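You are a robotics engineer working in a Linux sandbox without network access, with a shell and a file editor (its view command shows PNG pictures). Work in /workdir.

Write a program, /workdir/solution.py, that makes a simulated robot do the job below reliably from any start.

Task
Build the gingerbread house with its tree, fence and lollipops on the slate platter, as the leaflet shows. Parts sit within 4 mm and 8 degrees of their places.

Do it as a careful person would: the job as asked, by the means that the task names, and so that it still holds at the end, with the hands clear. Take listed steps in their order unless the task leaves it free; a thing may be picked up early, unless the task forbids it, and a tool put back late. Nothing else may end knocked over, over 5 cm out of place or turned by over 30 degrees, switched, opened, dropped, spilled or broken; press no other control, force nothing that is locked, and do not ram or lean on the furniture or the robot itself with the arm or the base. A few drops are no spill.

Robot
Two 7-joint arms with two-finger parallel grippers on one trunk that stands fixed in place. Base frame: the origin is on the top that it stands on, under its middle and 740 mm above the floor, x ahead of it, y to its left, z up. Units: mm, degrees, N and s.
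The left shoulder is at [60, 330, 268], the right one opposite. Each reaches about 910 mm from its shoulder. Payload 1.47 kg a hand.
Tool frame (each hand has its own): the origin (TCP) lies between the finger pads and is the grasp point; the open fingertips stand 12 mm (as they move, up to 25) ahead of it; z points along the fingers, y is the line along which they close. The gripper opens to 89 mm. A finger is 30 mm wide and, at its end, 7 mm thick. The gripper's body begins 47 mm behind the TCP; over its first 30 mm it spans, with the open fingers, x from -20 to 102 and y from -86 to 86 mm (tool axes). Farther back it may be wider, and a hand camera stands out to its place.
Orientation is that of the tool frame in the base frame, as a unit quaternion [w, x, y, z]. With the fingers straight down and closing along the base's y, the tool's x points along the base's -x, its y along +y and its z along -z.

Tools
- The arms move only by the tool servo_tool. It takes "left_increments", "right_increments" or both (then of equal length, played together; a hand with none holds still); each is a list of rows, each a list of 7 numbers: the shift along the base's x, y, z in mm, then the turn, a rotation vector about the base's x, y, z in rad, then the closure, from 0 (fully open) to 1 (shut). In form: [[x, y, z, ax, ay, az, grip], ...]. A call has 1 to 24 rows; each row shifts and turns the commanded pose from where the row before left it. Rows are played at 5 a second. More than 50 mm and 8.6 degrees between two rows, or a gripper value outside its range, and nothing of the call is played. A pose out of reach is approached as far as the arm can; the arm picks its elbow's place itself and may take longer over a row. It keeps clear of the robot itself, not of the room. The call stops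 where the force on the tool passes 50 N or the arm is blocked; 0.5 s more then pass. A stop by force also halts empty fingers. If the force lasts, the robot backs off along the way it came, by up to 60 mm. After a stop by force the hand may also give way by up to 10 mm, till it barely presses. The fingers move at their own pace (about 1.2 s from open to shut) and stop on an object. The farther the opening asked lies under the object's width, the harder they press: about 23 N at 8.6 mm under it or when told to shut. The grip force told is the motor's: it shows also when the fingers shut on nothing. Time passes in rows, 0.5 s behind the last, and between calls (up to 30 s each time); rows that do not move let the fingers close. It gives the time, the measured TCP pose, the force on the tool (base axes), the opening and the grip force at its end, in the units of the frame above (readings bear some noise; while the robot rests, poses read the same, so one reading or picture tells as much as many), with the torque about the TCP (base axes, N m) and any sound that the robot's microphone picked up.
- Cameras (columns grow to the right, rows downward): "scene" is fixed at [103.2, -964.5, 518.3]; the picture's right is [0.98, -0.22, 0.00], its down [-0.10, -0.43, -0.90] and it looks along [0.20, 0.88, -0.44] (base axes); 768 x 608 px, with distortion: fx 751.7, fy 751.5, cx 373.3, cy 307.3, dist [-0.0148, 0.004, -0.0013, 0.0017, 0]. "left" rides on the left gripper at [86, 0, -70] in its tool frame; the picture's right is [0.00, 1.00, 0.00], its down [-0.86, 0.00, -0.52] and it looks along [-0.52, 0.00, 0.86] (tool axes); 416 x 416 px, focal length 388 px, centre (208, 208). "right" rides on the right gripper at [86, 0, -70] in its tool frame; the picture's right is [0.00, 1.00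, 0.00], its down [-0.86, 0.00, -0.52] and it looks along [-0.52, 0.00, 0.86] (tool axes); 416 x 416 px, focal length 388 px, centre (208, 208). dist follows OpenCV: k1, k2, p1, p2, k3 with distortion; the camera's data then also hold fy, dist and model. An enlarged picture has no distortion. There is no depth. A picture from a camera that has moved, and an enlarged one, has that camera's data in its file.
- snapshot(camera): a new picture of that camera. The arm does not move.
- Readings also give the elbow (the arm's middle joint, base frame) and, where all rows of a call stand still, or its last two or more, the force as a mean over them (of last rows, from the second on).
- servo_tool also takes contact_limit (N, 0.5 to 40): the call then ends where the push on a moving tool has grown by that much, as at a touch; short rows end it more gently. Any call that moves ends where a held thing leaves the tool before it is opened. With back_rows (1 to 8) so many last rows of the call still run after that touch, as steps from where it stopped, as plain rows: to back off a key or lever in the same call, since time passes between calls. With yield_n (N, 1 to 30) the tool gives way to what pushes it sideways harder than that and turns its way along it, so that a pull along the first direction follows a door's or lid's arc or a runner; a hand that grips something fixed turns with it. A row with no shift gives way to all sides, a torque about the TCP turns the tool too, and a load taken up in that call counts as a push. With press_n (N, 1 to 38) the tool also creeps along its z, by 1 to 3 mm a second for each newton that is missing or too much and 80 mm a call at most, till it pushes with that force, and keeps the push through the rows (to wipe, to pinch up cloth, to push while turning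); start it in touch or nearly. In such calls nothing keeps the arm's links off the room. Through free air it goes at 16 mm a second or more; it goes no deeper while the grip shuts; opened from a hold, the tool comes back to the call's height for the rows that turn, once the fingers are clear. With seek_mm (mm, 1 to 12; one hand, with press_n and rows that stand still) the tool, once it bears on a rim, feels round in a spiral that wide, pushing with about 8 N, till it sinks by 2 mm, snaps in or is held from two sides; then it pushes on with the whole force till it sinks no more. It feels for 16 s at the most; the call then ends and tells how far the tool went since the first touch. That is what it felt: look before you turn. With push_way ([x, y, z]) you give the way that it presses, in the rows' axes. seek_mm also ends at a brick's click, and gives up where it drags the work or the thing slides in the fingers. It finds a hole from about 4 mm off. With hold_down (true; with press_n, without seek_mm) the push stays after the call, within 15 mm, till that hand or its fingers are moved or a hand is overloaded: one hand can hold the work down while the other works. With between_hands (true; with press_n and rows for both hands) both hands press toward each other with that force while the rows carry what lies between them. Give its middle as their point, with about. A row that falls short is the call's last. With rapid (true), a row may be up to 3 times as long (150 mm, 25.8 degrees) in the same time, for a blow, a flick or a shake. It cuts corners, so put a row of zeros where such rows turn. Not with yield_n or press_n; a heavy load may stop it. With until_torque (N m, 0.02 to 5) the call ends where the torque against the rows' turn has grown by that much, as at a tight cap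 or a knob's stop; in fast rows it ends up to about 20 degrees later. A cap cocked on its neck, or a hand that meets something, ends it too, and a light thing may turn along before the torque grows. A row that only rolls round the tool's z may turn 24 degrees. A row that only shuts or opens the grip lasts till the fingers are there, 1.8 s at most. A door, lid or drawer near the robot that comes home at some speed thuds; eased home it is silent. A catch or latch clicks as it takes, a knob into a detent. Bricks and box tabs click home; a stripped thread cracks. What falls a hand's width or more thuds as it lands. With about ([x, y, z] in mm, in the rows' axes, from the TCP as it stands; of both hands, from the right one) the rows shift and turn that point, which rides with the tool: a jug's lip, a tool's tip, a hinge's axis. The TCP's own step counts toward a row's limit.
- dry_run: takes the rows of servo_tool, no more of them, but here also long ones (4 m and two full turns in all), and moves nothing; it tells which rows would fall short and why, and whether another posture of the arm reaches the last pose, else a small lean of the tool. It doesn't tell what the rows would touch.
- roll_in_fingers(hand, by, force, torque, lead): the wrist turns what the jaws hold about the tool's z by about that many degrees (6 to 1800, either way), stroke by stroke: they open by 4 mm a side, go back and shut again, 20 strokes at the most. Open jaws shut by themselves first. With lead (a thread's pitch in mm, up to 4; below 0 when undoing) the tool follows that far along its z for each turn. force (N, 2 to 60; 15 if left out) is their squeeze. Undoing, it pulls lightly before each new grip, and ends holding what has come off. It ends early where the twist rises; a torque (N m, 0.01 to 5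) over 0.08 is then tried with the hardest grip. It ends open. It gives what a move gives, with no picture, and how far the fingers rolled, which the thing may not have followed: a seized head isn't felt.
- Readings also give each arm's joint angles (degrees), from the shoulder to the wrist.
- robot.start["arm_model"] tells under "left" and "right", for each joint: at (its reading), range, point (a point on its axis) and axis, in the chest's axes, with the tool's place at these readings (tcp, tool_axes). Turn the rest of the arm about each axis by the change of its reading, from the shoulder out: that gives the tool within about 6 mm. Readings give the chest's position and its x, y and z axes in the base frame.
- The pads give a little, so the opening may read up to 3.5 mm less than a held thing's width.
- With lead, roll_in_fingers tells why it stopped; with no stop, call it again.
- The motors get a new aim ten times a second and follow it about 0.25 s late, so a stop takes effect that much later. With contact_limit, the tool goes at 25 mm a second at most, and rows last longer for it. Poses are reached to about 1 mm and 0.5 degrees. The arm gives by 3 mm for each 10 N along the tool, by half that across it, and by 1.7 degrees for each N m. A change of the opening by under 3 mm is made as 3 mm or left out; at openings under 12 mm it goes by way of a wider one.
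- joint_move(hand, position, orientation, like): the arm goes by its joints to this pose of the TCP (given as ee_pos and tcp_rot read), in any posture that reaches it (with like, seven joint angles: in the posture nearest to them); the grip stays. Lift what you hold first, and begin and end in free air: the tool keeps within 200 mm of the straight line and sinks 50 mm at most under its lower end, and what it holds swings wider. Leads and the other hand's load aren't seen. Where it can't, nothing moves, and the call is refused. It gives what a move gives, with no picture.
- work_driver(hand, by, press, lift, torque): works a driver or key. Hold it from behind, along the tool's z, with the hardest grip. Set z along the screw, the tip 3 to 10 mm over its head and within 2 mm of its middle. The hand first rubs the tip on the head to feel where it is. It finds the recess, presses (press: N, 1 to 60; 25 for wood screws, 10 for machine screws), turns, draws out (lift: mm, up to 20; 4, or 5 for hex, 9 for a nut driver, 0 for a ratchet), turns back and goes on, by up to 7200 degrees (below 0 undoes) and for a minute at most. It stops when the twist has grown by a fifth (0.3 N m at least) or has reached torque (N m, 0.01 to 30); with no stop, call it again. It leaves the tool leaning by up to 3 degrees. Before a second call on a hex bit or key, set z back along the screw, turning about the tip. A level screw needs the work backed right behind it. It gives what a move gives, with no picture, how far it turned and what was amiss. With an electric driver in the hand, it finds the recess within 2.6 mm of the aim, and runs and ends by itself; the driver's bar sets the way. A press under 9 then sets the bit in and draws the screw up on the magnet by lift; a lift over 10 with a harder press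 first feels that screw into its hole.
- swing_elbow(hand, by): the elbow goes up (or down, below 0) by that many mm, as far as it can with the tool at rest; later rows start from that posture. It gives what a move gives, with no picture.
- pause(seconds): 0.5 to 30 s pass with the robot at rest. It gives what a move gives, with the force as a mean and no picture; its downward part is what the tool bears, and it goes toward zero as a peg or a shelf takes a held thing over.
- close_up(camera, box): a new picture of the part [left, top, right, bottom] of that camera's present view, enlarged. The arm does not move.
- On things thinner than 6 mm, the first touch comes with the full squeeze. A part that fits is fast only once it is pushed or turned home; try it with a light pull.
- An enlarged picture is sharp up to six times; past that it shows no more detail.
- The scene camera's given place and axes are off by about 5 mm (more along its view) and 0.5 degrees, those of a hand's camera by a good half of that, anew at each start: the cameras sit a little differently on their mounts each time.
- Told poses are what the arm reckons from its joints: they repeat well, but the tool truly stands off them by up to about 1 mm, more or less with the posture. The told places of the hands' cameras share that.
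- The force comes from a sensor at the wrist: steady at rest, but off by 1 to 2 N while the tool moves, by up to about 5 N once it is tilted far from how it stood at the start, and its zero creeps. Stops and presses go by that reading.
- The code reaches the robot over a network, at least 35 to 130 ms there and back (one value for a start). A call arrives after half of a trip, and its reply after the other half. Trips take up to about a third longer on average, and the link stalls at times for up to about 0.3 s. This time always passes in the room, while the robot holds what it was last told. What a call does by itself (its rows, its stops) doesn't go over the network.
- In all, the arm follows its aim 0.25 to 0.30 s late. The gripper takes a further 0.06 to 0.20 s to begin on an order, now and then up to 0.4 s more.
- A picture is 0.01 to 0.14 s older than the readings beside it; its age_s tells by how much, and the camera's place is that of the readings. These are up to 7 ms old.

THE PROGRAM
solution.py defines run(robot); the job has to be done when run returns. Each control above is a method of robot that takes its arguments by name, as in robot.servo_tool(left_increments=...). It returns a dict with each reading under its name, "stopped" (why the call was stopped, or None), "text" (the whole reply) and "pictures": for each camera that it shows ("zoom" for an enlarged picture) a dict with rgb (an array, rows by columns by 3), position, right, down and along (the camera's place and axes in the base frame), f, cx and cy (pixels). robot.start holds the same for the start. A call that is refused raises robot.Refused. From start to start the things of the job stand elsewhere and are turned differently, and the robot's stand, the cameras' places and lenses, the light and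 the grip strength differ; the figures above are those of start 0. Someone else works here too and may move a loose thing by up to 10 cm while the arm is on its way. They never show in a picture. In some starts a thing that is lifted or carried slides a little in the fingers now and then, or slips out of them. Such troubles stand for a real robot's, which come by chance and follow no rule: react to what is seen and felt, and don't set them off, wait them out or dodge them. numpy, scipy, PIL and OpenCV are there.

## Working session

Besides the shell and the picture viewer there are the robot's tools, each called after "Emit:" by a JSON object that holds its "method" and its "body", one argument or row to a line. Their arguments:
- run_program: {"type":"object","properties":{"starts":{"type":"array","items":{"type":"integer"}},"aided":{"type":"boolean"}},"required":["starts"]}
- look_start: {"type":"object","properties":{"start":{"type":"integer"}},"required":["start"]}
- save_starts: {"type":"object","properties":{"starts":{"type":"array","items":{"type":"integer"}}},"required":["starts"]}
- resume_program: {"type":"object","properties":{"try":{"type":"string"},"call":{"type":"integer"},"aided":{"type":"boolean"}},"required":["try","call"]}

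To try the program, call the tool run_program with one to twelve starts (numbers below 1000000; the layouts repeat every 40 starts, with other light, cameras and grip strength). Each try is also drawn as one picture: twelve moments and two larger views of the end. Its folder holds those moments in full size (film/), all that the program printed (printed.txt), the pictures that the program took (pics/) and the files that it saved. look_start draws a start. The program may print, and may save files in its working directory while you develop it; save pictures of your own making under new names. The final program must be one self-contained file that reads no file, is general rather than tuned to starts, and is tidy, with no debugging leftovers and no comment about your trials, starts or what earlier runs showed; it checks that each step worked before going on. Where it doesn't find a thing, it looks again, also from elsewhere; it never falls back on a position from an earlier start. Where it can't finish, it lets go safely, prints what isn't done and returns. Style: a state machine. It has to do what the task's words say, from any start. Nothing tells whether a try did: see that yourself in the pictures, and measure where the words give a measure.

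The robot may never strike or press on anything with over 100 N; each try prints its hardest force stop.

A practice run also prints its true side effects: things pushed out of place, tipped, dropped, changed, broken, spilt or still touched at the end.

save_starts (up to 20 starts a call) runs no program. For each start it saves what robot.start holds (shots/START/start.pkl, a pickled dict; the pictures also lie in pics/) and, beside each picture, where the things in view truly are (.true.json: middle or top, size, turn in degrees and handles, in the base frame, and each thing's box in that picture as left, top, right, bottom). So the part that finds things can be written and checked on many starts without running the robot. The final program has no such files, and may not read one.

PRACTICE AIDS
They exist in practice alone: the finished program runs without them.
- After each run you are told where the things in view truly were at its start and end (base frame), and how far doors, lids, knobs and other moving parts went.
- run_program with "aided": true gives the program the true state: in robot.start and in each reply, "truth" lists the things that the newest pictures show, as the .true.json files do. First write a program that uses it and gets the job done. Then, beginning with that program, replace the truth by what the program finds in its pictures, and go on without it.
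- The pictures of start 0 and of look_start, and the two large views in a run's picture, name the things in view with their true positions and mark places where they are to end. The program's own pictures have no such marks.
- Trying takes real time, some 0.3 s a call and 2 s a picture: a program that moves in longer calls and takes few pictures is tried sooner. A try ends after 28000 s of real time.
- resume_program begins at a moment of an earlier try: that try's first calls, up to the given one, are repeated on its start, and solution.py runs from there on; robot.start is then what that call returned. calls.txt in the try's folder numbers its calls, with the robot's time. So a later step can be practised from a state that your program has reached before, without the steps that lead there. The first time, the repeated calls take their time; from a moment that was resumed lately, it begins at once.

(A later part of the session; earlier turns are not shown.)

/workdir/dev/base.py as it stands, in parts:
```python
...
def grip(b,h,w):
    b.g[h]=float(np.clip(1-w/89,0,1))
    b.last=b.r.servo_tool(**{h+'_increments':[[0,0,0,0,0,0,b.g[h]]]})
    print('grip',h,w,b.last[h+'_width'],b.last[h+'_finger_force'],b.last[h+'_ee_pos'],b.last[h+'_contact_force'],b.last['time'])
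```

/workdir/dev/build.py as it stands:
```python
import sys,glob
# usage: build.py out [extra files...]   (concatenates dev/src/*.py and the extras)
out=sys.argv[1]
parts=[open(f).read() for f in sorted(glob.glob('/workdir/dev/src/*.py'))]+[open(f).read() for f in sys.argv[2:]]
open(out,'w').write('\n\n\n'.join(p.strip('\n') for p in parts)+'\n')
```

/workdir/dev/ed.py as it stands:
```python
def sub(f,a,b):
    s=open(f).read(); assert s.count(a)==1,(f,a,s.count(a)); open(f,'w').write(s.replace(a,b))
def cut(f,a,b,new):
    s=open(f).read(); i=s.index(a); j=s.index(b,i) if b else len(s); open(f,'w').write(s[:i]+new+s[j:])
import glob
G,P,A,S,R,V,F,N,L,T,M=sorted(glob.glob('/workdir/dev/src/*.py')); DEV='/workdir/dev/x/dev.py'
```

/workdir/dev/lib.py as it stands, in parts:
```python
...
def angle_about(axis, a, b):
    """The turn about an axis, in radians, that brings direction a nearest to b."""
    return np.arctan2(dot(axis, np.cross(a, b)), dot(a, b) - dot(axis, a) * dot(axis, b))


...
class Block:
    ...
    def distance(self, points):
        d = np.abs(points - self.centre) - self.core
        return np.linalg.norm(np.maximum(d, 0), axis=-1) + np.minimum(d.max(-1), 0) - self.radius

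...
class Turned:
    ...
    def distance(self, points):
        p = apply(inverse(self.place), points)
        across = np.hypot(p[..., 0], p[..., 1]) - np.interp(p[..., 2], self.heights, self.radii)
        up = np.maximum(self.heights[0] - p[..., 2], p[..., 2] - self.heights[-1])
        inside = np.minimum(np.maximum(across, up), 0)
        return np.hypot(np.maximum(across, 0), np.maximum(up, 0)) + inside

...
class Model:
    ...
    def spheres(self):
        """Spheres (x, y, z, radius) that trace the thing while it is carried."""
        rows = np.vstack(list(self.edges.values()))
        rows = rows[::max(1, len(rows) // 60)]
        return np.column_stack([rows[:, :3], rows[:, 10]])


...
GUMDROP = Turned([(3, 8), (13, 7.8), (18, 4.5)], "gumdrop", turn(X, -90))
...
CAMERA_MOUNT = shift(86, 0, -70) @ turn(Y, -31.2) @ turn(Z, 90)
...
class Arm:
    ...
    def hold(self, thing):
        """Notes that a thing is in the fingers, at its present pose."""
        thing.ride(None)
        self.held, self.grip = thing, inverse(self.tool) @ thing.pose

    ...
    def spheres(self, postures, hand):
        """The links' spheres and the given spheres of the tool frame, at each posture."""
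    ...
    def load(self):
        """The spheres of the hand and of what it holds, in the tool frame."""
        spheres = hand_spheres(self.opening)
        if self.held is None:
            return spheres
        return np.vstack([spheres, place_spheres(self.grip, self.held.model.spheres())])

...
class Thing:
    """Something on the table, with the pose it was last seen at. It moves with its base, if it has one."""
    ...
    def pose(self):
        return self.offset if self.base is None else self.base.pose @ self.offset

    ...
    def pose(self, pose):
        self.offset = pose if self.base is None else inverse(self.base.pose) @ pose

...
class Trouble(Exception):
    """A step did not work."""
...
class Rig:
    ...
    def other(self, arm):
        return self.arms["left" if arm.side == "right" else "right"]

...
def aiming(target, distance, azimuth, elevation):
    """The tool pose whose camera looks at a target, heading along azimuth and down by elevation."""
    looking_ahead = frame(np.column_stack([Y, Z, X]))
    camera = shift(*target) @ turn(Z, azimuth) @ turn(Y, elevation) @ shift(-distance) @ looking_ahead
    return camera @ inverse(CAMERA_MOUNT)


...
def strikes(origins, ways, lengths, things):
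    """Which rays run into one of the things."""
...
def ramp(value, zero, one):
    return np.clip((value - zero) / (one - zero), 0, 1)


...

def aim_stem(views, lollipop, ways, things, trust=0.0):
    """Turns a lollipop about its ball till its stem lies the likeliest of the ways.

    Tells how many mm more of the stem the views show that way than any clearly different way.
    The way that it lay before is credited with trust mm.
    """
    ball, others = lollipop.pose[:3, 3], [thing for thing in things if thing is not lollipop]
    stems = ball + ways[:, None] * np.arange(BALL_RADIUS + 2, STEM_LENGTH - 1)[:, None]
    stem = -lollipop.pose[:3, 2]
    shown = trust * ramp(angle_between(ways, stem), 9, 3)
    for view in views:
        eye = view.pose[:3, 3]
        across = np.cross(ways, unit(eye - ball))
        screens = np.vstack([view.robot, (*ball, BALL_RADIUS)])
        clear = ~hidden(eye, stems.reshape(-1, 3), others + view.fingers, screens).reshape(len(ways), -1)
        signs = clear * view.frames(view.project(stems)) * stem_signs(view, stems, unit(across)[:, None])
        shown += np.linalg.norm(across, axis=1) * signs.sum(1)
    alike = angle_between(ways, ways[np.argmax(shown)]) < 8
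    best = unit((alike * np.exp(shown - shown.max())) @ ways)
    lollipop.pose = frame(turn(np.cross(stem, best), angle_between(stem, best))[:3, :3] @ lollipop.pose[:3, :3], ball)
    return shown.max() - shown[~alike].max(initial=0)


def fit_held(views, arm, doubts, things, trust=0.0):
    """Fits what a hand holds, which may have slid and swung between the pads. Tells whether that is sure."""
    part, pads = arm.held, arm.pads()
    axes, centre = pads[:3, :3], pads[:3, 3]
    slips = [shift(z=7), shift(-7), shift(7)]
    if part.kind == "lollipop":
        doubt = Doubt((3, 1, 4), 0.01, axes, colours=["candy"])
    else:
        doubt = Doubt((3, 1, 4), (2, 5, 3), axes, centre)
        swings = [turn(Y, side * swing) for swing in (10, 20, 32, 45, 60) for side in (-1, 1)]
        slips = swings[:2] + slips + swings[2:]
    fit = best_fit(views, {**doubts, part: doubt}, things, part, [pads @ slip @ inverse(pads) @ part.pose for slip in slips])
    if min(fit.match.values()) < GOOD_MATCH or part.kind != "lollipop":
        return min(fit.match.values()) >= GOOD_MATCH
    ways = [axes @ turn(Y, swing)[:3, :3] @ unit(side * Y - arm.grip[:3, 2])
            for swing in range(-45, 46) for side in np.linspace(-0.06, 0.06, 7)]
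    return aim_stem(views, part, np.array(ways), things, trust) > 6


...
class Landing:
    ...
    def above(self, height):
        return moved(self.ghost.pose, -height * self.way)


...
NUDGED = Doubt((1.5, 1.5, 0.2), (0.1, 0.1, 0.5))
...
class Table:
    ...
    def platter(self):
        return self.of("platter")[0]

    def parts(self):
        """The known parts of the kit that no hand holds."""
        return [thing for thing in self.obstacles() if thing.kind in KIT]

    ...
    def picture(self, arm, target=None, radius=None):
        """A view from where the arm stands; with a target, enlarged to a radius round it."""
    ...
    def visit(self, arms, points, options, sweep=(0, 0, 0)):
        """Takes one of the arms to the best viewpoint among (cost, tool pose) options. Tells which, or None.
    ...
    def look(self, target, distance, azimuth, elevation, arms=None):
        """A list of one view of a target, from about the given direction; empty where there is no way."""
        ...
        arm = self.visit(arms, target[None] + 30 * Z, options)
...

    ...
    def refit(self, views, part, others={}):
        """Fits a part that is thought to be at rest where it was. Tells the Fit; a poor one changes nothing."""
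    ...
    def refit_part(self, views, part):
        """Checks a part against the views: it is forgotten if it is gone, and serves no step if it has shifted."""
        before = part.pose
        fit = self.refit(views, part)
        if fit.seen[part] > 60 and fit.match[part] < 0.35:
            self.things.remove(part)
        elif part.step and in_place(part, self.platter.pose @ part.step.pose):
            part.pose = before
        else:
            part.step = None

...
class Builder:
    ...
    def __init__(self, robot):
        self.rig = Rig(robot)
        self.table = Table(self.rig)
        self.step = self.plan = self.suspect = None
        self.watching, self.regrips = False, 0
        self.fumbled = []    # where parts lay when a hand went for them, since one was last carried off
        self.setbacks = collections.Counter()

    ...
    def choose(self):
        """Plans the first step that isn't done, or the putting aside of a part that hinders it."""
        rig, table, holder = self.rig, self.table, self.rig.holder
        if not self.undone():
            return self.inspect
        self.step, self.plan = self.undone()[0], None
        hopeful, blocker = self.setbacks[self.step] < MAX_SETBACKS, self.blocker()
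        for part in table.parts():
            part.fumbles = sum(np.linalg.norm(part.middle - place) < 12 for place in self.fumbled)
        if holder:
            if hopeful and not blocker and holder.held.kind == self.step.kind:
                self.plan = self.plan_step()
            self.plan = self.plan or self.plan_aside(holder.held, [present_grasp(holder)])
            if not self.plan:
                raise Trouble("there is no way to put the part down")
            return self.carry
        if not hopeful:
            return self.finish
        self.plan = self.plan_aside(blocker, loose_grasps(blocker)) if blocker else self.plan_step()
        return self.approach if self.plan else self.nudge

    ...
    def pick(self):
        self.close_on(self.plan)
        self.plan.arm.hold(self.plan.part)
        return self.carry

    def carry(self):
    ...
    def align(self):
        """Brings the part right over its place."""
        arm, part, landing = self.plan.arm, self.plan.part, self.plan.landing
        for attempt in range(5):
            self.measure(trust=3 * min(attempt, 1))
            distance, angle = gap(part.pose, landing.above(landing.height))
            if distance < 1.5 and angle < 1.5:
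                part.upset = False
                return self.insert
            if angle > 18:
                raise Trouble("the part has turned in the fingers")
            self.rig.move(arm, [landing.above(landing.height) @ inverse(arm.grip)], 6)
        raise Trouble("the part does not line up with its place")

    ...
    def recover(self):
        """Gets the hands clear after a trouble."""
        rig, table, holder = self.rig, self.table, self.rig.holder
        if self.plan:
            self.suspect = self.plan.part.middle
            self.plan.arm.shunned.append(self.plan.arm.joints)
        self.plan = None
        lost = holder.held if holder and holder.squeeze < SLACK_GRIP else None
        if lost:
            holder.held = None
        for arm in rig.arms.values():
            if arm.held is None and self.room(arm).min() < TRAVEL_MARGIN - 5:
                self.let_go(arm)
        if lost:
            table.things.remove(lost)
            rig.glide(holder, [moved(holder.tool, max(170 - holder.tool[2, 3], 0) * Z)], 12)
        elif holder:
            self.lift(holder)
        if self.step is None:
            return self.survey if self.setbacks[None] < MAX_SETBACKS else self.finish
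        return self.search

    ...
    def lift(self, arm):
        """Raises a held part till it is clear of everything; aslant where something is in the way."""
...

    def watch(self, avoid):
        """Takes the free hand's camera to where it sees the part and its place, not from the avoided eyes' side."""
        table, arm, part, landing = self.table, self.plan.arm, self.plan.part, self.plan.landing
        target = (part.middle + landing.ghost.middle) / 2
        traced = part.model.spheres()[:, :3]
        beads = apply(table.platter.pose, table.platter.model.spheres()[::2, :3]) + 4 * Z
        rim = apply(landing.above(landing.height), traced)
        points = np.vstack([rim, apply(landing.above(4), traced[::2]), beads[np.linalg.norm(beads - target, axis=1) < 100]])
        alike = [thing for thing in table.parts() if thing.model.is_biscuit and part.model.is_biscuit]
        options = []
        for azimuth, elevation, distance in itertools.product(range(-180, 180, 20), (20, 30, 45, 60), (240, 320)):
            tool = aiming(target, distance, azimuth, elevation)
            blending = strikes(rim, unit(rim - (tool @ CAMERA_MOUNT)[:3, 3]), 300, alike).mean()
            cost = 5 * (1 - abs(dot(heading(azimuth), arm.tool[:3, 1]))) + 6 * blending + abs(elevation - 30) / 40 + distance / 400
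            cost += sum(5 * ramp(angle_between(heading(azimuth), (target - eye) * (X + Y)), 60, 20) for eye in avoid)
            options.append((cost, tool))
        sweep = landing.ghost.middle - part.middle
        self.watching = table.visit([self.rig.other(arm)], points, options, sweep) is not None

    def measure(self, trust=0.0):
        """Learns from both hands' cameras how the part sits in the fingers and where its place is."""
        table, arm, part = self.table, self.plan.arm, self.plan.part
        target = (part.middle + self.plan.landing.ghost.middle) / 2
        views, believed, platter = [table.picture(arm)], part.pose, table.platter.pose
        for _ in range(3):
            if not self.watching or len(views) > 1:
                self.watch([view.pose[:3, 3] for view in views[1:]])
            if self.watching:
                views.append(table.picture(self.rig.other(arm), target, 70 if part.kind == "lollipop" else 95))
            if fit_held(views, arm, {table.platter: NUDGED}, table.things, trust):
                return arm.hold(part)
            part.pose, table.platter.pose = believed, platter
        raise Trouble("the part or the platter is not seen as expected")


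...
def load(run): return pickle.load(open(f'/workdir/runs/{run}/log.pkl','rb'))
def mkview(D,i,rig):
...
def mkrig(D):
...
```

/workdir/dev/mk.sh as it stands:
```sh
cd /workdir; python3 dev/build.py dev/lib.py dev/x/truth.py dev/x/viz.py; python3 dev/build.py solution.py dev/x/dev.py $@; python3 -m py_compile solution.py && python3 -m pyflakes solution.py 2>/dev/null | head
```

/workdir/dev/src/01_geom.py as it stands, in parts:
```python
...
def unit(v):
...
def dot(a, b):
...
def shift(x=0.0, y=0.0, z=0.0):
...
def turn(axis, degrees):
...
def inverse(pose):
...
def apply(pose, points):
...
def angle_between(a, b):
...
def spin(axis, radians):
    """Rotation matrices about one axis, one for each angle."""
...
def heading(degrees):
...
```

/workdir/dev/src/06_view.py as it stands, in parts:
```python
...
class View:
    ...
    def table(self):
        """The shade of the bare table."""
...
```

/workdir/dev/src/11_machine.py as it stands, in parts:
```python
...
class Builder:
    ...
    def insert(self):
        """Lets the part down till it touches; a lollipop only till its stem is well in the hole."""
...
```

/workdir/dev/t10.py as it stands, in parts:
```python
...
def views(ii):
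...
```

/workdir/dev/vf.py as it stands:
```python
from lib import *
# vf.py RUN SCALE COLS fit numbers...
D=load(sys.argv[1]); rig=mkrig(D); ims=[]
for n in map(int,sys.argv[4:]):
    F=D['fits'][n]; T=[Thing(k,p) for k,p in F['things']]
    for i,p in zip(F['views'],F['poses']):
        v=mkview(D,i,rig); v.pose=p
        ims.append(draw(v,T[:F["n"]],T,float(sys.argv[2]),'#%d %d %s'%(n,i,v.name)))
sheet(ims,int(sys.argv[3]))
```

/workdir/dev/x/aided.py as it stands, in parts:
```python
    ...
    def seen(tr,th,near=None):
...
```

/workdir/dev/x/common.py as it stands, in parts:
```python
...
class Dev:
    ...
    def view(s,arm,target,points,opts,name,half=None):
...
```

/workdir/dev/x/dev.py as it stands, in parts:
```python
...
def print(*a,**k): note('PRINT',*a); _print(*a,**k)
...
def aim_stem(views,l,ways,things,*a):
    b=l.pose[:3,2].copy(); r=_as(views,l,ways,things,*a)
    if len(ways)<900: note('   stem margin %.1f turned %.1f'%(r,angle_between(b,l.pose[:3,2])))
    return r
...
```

```bash
cd /workdir/dev; python3 vf.py 051_start97 1.0 4 64 67 72 75; python3 t16.py 051_start97 474 489 right | cut -c1-200
```

```text
474 servo_tool right 885.5 [291.9, -15.9, 74.2] z [0.35, -0.68, -0.64] y [-0.85, -0.52, 0.09] F [0.1, 0.2, 1.6] 18.4 2.3 stopped in row 6 (right hand): the force on the tool changed by as much as was 
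475 pause right 886.9 [292.0, -15.8, 74.2] z [0.35, -0.68, -0.64] y [-0.85, -0.52, 0.09] F [0.2, 0.0, 1.4] 18.4 2.7 None []
476 snapshot right None None z [0.0, 0.0, 1.0] y [0.0, 1.0, 0.0] F None None None None []
477 pause right 888.5 [292.0, -15.8, 74.2] z [0.35, -0.68, -0.64] y [-0.85, -0.52, 0.09] F [0.1, 0.1, 1.3] 18.4 2.9 None []
478 close_up left None None z [0.0, 0.0, 1.0] y [0.0, 1.0, 0.0] F None None None None []
479 servo_tool right 891.5 [291.7, -15.0, 73.3] z [0.35, -0.7, -0.63] y [-0.85, -0.51, 0.1] F [0.2, 0.1, 1.0] 18.4 2.5 stopped in row 5 (right hand): the force on the tool changed by as much as was as
480 pause right 893.0 [291.8, -15.0, 73.4] z [0.35, -0.7, -0.63] y [-0.85, -0.51, 0.1] F [0.1, 0.0, 1.0] 18.4 3.1 None []
481 snapshot right None None z [0.0, 0.0, 1.0] y [0.0, 1.0, 0.0] F None None None None []
482 pause right 894.5 [291.8, -15.0, 73.4] z [0.35, -0.7, -0.63] y [-0.85, -0.51, 0.1] F [0.2, 0.0, 1.0] 18.4 2.7 None []
483 close_up left None None z [0.0, 0.0, 1.0] y [0.0, 1.0, 0.0] F None None None None []
484 servo_tool right 897.0 [291.7, -15.6, 72.1] z [0.35, -0.69, -0.63] y [-0.85, -0.51, 0.1] F [0.3, 0.1, 1.0] 18.4 2.1 stopped in row 5 (right hand): the force on the tool changed by as much as was a
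485 pause right 898.4 [291.8, -15.6, 72.1] z [0.35, -0.69, -0.63] y [-0.85, -0.51, 0.1] F [0.2, 0.0, 1.1] 18.4 1.7 None []
486 snapshot right None None z [0.0, 0.0, 1.0] y [0.0, 1.0, 0.0] F None None None None []
487 pause right 900.0 [291.8, -15.6, 72.1] z [0.35, -0.69, -0.63] y [-0.85, -0.51, 0.1] F [0.1, -0.1, 1.2] 18.4 2.1 None []
488 close_up left None None z [0.0, 0.0, 1.0] y [0.0, 1.0, 0.0] F None None None None []
```

View /workdir/dev/m1.png

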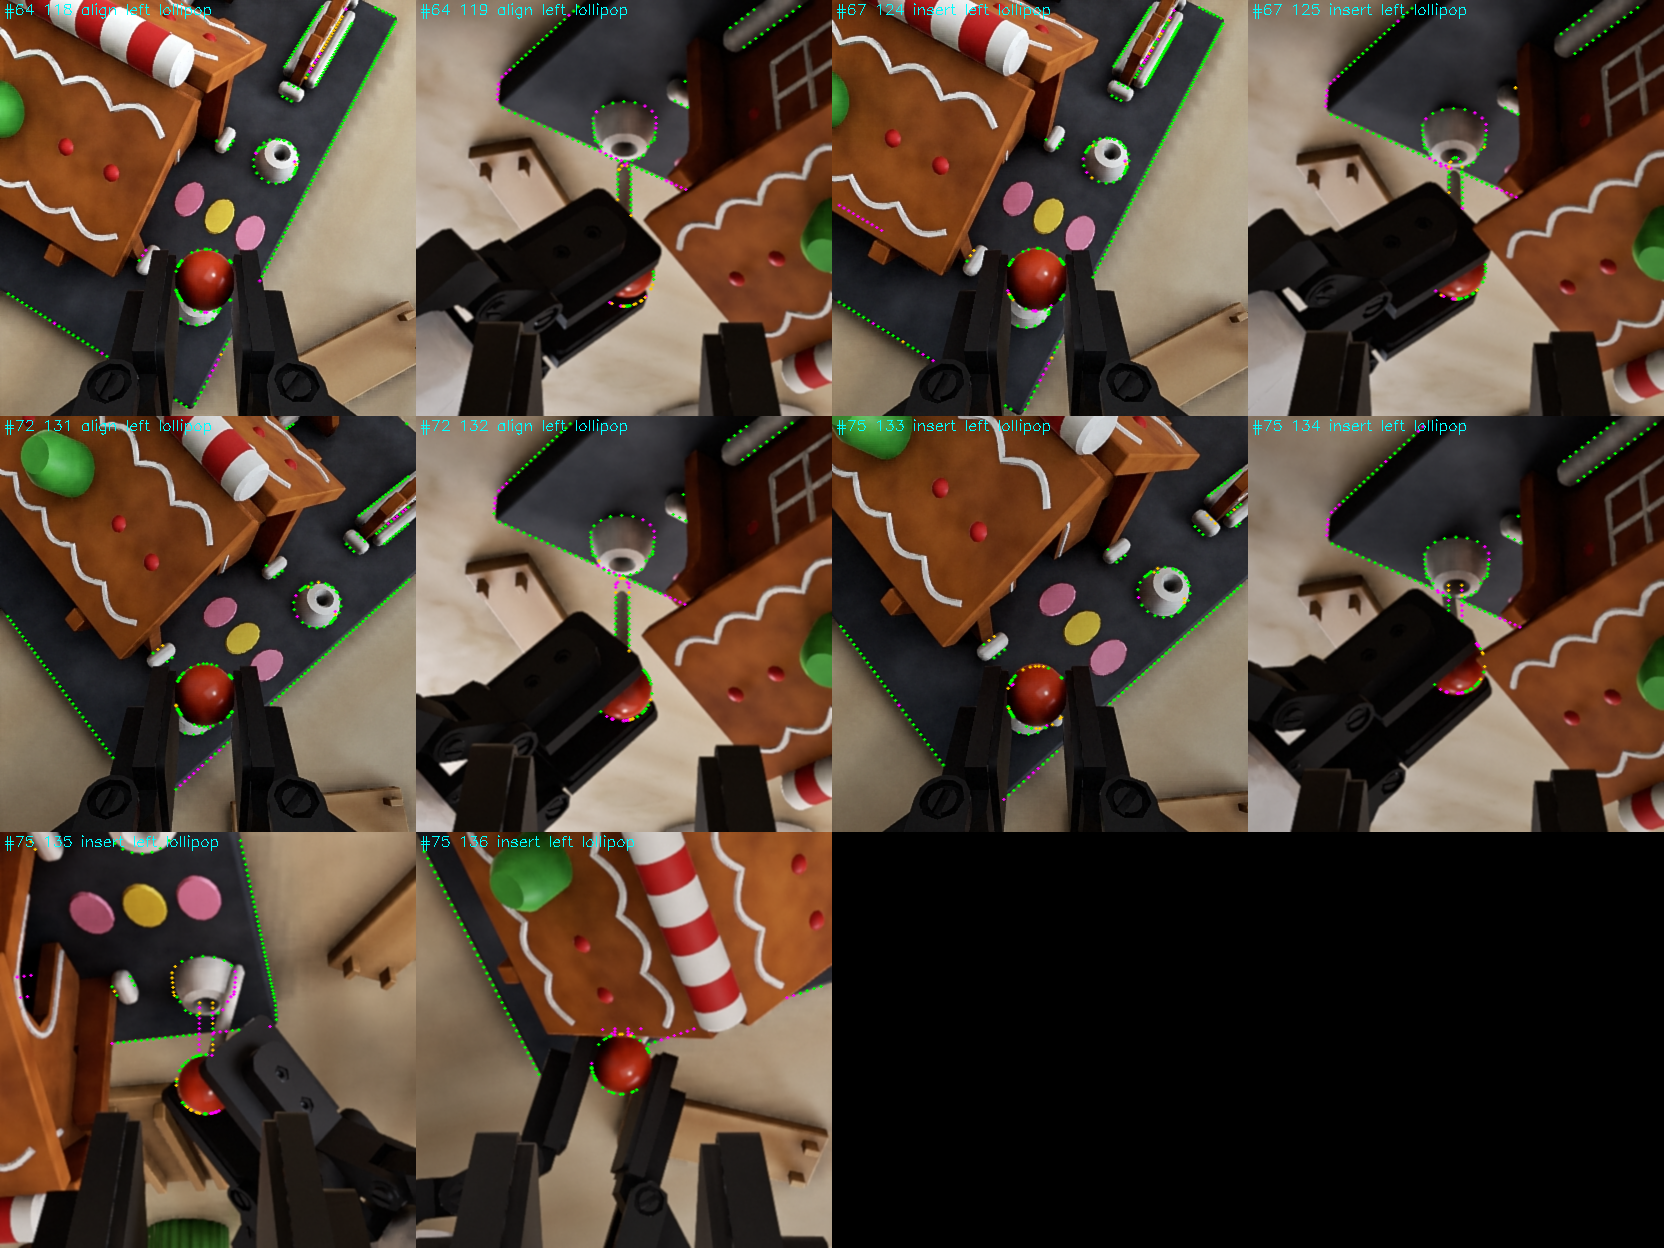

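```bash
cd /workdir/dev; cat > e1.py <<'E'
from ed import *
# stem
sub(F,'def aim_stem(views, lollipop, ways, things, trust=0.0):','def aim_stem(views, lollipop, ways, things, credits=0.0):')
sub(F,'    The way that it lay before is credited with trust mm.\n','    Each way starts out with its credit of mm.\n')
sub(F,'    shown = trust * ramp(angle_between(ways, stem), 9, 3)\n','    shown = np.zeros(len(ways)) + credits\n')
cut(F,'def fit_held(','    slips = [shift(z=7)','''def fit_held(views, arm, doubts, things, trust=0.0):
    """Fits what a hand holds, which may have slid and swung between the pads. Tells whether that is sure.

    The way that a lollipop's stem is thought to lie is credited with trust mm.
    """
    part, pads = arm.held, arm.pads()
    axes, centre = pads[:3, :3], pads[:3, 3]
    if part.kind == "roof" and GUMDROP.distance(apply(inverse(part.pose), centre)) < 0:
        part.upset = False
''')
cut(F,'    ways = [axes @ turn(Y, swing)',None,'''    swings, tilts = np.mgrid[-45:46, -12:13:1.2].reshape(2, -1)
    ways = dot(axes @ spin(Y, np.radians(swings)), unit(np.outer(np.radians(tilts), Y) - arm.grip[:3, 2])[:, None])
    credits = trust * ramp(angle_between(ways, -part.pose[:3, 2]), 9, 3) - 0.9 * np.abs(tilts)
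    return aim_stem(views, part, ways, things, credits) > 6
''')
sub(DEV,'len(ways)<900','len(ways)==1911')
sub(M,'self.measure(trust=3 * min(attempt, 1))','self.measure(trust=6 * min(attempt, 1))')
cut(M,'    def watch(self, avoid):','        table, arm, part, landing = self.table','''    def watch(self, line, avoid):
        """Takes the free hand's camera to where it sees the part and its place along a line, not as the avoided views do."""
''')
sub(M,'cost = 5 * (1 - abs(dot(heading(azimuth), arm.tool[:3, 1])))','cost = 5 * (1 - abs(dot(heading(azimuth), line)))')
sub(M,'''(target - eye) * (X + Y)), 60, 20) for eye in avoid)''','''view.pose[:3, 2] * (X + Y)), 60, 20) for view in avoid)''')
cut(M,'''        views, believed, platter = [table.picture(arm)]''','''            part.pose, table.platter.pose = believed''','''        views, believed, platter = [table.picture(arm)], part.pose, table.platter.pose
        crosswise = part.kind == "lollipop" and not self.watching    # a ball may have rolled any way between the pads
        for attempt in range(-crosswise, 3):
            if attempt or crosswise or not self.watching:
                self.watch(np.cross(Z, arm.tool[:3, 1]) if attempt < 0 else arm.tool[:3, 1], views[1:])
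            if self.watching:
                views.append(table.picture(self.rig.other(arm), target, 70 if part.kind == "lollipop" else 95))
            if attempt >= 0 and fit_held(views, arm, {table.platter: NUDGED}, table.things, trust):
                return arm.hold(part)
''')
# snags
sub(M,'''        self.watching, self.regrips = False, 0
        self.fumbled''','''        self.watching, self.regrips = False, 0
        self.snags = 0       # troubles since the held part was taken
        self.fumbled''')
sub(M,'''            if hopeful and not blocker and holder''','''            if hopeful and self.snags < 3 and not blocker and holder''')
sub(M,'''        self.plan.arm.hold(self.plan.part)
        return self.carry''','''        self.plan.arm.hold(self.plan.part)
        self.snags = 0
        return self.carry''')
sub(M,'''        elif holder:
            self.lift(holder)''','''        elif holder:
            self.snags += 1
            self.lift(holder)''')
# forgetting
sub(T,'''        fit = self.refit(views, part)
        if fit.seen[part] > 60 and fit.match[part] < 0.35:
            self.things.remove(part)''','''        fit = self.refit(views, part)
        if 60 < fit.seen[part] < 200 and fit.match[part] < 0.35:
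            views += self.look(part.middle, 280, -40, 55) + self.look(part.middle, 280, 40, 55)
            fit = self.refit(views, part)
        if fit.seen[part] > 60 and fit.match[part] < 0.35:
            self.things.remove(part)''')
sub(T,'"""Checks a part against the views: it is forgotten if it is gone, and serves no step if it has shifted."""','"""Checks a part against the views, or more of them: it is forgotten if it is gone, and serves no step if it has shifted."""')
E
python3 e1.py; sh mk.sh; sed -n 1,101p src/01_geom.py | grep -n "def spin" -A12; grep -n "def dot" -A4 src/01_geom.py; grep -n "def angle_between" -A4 src/01_geom.py; grep -n "def aiming" -A10 src/06_view.py; grep -n "def plan_view" -A32 src/06_view.py
```

```text
80:def spin(axis, radians):
81-    """Rotation matrices about one axis, one for each angle."""
82-    k = np.cross(np.eye(3), axis)
83-    a = np.asarray(radians)[..., None, None]
84-    return np.eye(3) + np.sin(a) * k + (1 - np.cos(a)) * (k @ k)
85-
86-
87-def heading(degrees):
88-    return np.array([np.cos(np.radians(degrees)), np.sin(np.radians(degrees)), 0.0])
89-
90-
91-def bearing(v):
92-    return np.degrees(np.arctan2(v[1], v[0]))
26:def dot(a, b):
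27-    return (a * b).sum(-1)
28-
29-
30-def frame(rotation=np.eye(3), origin=(0, 0, 0)):
71:def angle_between(a, b):
72-    return np.degrees(np.arccos(np.clip(dot(unit(a), unit(b)), -1, 1)))
73-
74-
75-def angle_about(axis, a, b):
13:def aiming(target, distance, azimuth, elevation):
14-    """The tool pose whose camera looks at a target, heading along azimuth and down by elevation."""
15-    looking_ahead = frame(np.column_stack([Y, Z, X]))
16-    camera = shift(*target) @ turn(Z, azimuth) @ turn(Y, elevation) @ shift(-distance) @ looking_ahead
17-    return camera @ inverse(CAMERA_MOUNT)
18-
19-
20-class View:
21-    """A picture, the pose of its camera and the parts of the robot that may hide things in it."""
22-
23-    def __init__(self, picture, arm, arms):
78:def plan_view(arm, points, options, things, others, screens):
79-    """The cost and posture of the (cost, tool pose) option that best shows the points past the screening spheres."""
80-    load, best = arm.load(), (np.inf, None)
81-    for cost, tool in sorted(options, key=lambda option: option[0]):
82-        if cost >= best[0]:
83-            break
84-        hand = place_spheres(tool, load)
85-        if min(room_gap(hand, things).min(), sphere_gap(hand, others), lowest(hand) - arm.floor + 32) < TRAVEL_MARGIN:
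86-            continue
87-        eye = (tool @ CAMERA_MOUNT)[:3, 3]
88-        cost += 6 * hidden(eye, points, things, np.vstack([hand, screens])).mean()
89-        postures = arm.postures(tool)[::3] if cost < best[0] else []
90-        if len(postures):
91-            costs = cost + 0.3 * arm.reluctance(postures) + np.abs(postures - arm.joints).sum(1) / 600
92-            postures, costs = postures[np.argsort(costs)[:30]], np.sort(costs)[:30]
93-            free = np.flatnonzero(arm_gap(arm, postures, load, things, others) > 10)
94-            if len(free) and costs[free[0]] < best[0] - 0.05 and plan_route(arm, postures[free[0]], things, others):
95-                best = costs[free[0]], postures[free[0]]
96-    return best
97-
98-
```

```bash
cd /workdir/dev; cat > t78.py <<'E'
from lib import *
import time
np.set_printoptions(precision=1,suppress=True,linewidth=200)
n=0;fails=[0,0]
for run in sys.argv[1:]:
    D=load(run); rig=mkrig(D); last=None
    for k,F in enumerate(D['fits']):
        if F['state'] not in('align','insert') or F['things'][1][0]!='lollipop': continue
        T=[Thing(a,p) for a,p in F['things']]; views=[]
        for i,p in zip(F['views'],F['poses']):
            v=mkview(D,i,rig); v.pose=p; views.append(v)
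        l=D['log'][F['views'][0]]; axes=l['tools'][l['side']][:3,:3]; part=T[1]; p0=part.pose; stem=-axes.T@p0[:3,2]
        first=D['fits'][k-1]['state']!='align' or D['fits'][k-1]['views'][0]==F['views'][0] and last
        first=first and F['state']=='align'; last=first
        out=[]
        for new in (0,1):
            part.pose=p0; trust=10 if F['state']=='insert' else 0 if first else (3,6)[new]
            swings,tilts=(np.mgrid[-45:46,-12:13:1.2] if new else np.mgrid[-45:46,-3.6:3.7:1.2]).reshape(2,-1)
            ways=dot(axes@spin(Y,np.radians(swings)),unit(np.outer(np.radians(tilts),Y)+stem)[:,None])
            t0=time.process_time()
            m=aim_stem(views,part,ways,T,trust*ramp(angle_between(ways,-p0[:3,2]),9,3)-0.9*new*np.abs(tilts))
            d=-axes.T@part.pose[:3,2]; out.append((m,np.degrees(angle_about(Y,stem,d)),np.degrees(d[1]-stem[1]),np.degrees(d[1]),time.process_time()-t0)); fails[new]+=m<=6
        n+=1; a,b=np.array(out)
        if abs(a[1:3]-b[1:3]).max()>1.5 or (a[0]>6)>(b[0]>6): print(run,k,F['state'],len(views),'first' if first else '',a,b)
print(n,fails)
E
time python3 t78.py 051_start97 051_start92 050_start96 051_start94 051_start136 051_start85 051_start93
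```

```text
051_start97 80 align 3 first [ 13.3 -15.4   1.6  -3.1   0.5] [  4.6 -15.6   1.1  -3.6   1.6]
051_start97 81 align 2  [ 3.8  0.6  2.8 -0.3  0.3] [ 8.7 -0.8  0.5 -2.7  0.9]
051_start92 70 align 2 first [ 2.2  5.3 -2.2 -2.3  0.3] [ 5.2  3.7 -0.8 -0.9  1. ]
051_start92 74 align 4  [ 5.7  0.9 -2.4 -1.3  0.7] [ 8.6 -0.7 -1.   0.   2.2]
051_start92 80 align 4 first [ 8.3  3.9 -0.7  0.2  0.7] [ 5.4  3.8 -0.5  0.5  2.6]
051_start92 87 align 2 first [ 2.5 -3.3 -2.5 -2.1  0.3] [ 2.9 -5.2 -0.8 -0.4  0.9]
051_start92 91 align 4  [ 5.5  0.8 -2.1 -5.1  0.7] [ 9.8 -0.7 -0.8 -3.8  2.4]
051_start92 98 align 3  [ 4.   1.  -1.3 -4.4  0.5] [ 7.7 -0.8 -0.6 -3.7  1.6]
051_start92 99 align 4  [ 4.8  1.6 -1.8 -5.   0.7] [ 7.4 -0.2 -1.  -4.2  2.2]
051_start92 103 align 2 first [ 3.1  2.2 -2.2 -5.2  0.3] [ 5.9  0.6 -0.9 -3.9  1. ]
050_start96 63 align 2 first [11.7 -0.7 -1.  -0.4  0.4] [ 5.7 -0.8 -1.1 -0.5  1. ]
051_start93 75 align 2 first [13.2  0.5 -1.3 -0.8  0.3] [ 5.3  0.5 -0.7 -0.3  1.2]
117 [np.int64(35), np.int64(26)]
real	3m27.273s
user	2m59.456s
sys	0m26.882s
```

```bash
cd /workdir/dev; cat > e1.py <<'E'
from ed import *
sub(F,'- 0.9 * np.abs(tilts)','- 1.1 * np.abs(tilts)')
cut(M,'''        crosswise = part.kind''','''            part.pose, table.platter.pose = believed''','''        closing = arm.tool[:3, 1]
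        lines = [None if self.watching else closing, closing, closing]
        if part.kind == "lollipop" and not self.watching:    # its ball may have rolled any way between the pads
            lines.insert(0, np.cross(Z, closing))
        for count, line in enumerate(lines):
            if line is not None:
                self.watch(line, views[1:])
            if self.watching:
                views.append(table.picture(self.rig.other(arm), target, 70 if part.kind == "lollipop" else 95))
            if count >= len(lines) - 3 and fit_held(views, arm, {table.platter: NUDGED}, table.things, trust):
                return arm.hold(part)
''')
E
python3 e1.py; sh mk.sh; grep -n "== candy" -A8 ../runs/051_start142/notes.txt | cut -c1-160; tail -32 src/11_machine.py
```

```text
201: 751 1443 == candy stick right cost 6.0 width 12 
202- 758 1454    fit#119 [162] candy s m0.58/264 [ 0.5  1.2 -0. ] [-0.3  0.  -0. ] 
203- 761 1461 pick open 12.0 squeeze 3.9 cpu 0
204- 765 1470    low carry n 20 fall mean 75 max 129 astray 9
205- 770 1477    fit#120 [163, 164] P m0.74/302 [ 0.8 -0.6] | candy s m0.77/403 [-0.4  0.8  0.2] [-0.5 -0.7  0.5] 
206- 775 1481    fit#121 [165, 166] P m0.86/269 [ 0.1 -0.3] | candy s m0.74/403 [ 0.1  0.  -0.1] [-0.   0.1 -0. ] 
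207- 780 1488    fit#122 [167, 168] P m0.80/287 [-0.1 -0.2] | candy s m0.75/341 [-0.2  0.3 -0.3] [-0.2 -0.2  0. ] 
208- 780 1488 insert open 12.0 squeeze 3.8 misfit 1.0 0.3 cpu 0
209- 786 1494    fit#123 [169, 170] P m0.77/374 [-0.2  0.2] | candy s m0.73/459 [-0.2  0.1  0.7] [ 0.  -0.2 -0. ] 
        options = []
        for azimuth, elevation, distance in itertools.product(range(-180, 180, 20), (20, 30, 45, 60), (240, 320)):
            tool = aiming(target, distance, azimuth, elevation)
            blending = strikes(rim, unit(rim - (tool @ CAMERA_MOUNT)[:3, 3]), 300, alike).mean()
            cost = 5 * (1 - abs(dot(heading(azimuth), line))) + 6 * blending + abs(elevation - 30) / 40 + distance / 400
            cost += sum(5 * ramp(angle_between(heading(azimuth), view.pose[:3, 2] * (X + Y)), 60, 20) for view in avoid)
            options.append((cost, tool))
        sweep = landing.ghost.middle - part.middle
        self.watching = table.visit([self.rig.other(arm)], points, options, sweep) is not None

    def measure(self, trust=0.0):
        """Learns from both hands' cameras how the part sits in the fingers and where its place is."""
        table, arm, part = self.table, self.plan.arm, self.plan.part
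        target = (part.middle + self.plan.landing.ghost.middle) / 2
        views, believed, platter = [table.picture(arm)], part.pose, table.platter.pose
        closing = arm.tool[:3, 1]
        lines = [None if self.watching else closing, closing, closing]
        if part.kind == "lollipop" and not self.watching:    # its ball may have rolled any way between the pads
            lines.insert(0, np.cross(Z, closing))
        for count, line in enumerate(lines):
            if line is not None:
                self.watch(line, views[1:])
            if self.watching:
                views.append(table.picture(self.rig.other(arm), target, 70 if part.kind == "lollipop" else 95))
            if count >= len(lines) - 3 and fit_held(views, arm, {table.platter: NUDGED}, table.things, trust):
                return arm.hold(part)
            part.pose, table.platter.pose = believed, platter
        raise Trouble("the part or the platter is not seen as expected")


def run(robot):
    Builder(robot).run()
```

```bash
cd /workdir/dev; cat > e1.py <<'E'
from ed import *
cut(M,'    def watch(self, line, avoid):','''

def run(robot):''','''    def viewpoints(self, target, line, avoid):
        """The points that a camera is to see at a landing, and (cost, tool pose) options that look along a line.

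        Those cost more that look the way of an avoided view, or see the part against a like-coloured one.
        """
        platter, part, landing = self.table.platter, self.plan.part, self.plan.landing
        traced = part.model.spheres()[:, :3]
        beads = apply(platter.pose, platter.model.spheres()[::2, :3]) + 4 * Z
        rim = apply(landing.above(landing.height), traced)
        points = np.vstack([rim, apply(landing.above(4), traced[::2]), beads[np.linalg.norm(beads - target, axis=1) < 100]])
        alike = [thing for thing in self.table.parts() if thing.model.is_biscuit and part.model.is_biscuit]
        options = []
        for azimuth, elevation, distance in itertools.product(range(-180, 180, 20), (20, 30, 45, 60), (240, 320)):
            tool = aiming(target, distance, azimuth, elevation)
            blending = strikes(rim, unit(rim - (tool @ CAMERA_MOUNT)[:3, 3]), 300, alike).mean()
            cost = 5 * (1 - abs(dot(heading(azimuth), line))) + 6 * blending + abs(elevation - 30) / 40 + distance / 400
            cost += sum(5 * ramp(angle_between(heading(azimuth), view.pose[:3, 2] * (X + Y)), 60, 20) for view in avoid)
            options.append((cost, tool))
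        return points, options

    def watch(self, line, avoid):
        """A list of one view of the part and its place by the free hand, which first takes up a post if it has none."""
        table, free, part = self.table, self.rig.other(self.plan.arm), self.plan.part
        sweep = self.plan.landing.ghost.middle - part.middle
        target = part.middle + sweep / 2
        self.watching = self.watching or table.visit([free], *self.viewpoints(target, line, avoid), sweep) is not None
        return [table.picture(free, target, 70 if part.kind == "lollipop" else 95)] if self.watching else []

    def measure(self, trust=0.0):
        """Learns from both hands' cameras how the part sits in the fingers and where its place is."""
        table, arm, part = self.table, self.plan.arm, self.plan.part
        views, believed, platter = [table.picture(arm)], part.pose, table.platter.pose
        if part.kind == "lollipop" and not self.watching:    # its ball may have rolled any way between the pads
            views += self.watch(np.cross(Z, arm.tool[:3, 1]), [])
            self.watching = False
        for _ in range(3):
            views += self.watch(arm.tool[:3, 1], views[1:])
            if fit_held(views, arm, {table.platter: NUDGED}, table.things, trust):
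                return arm.hold(part)
            part.pose, table.platter.pose, self.watching = believed, platter, False
        raise Trouble("the part or the platter is not seen as expected")
''')
E
python3 e1.py; sh mk.sh; cp -r src src_bak13
```

```text
(no output)
```

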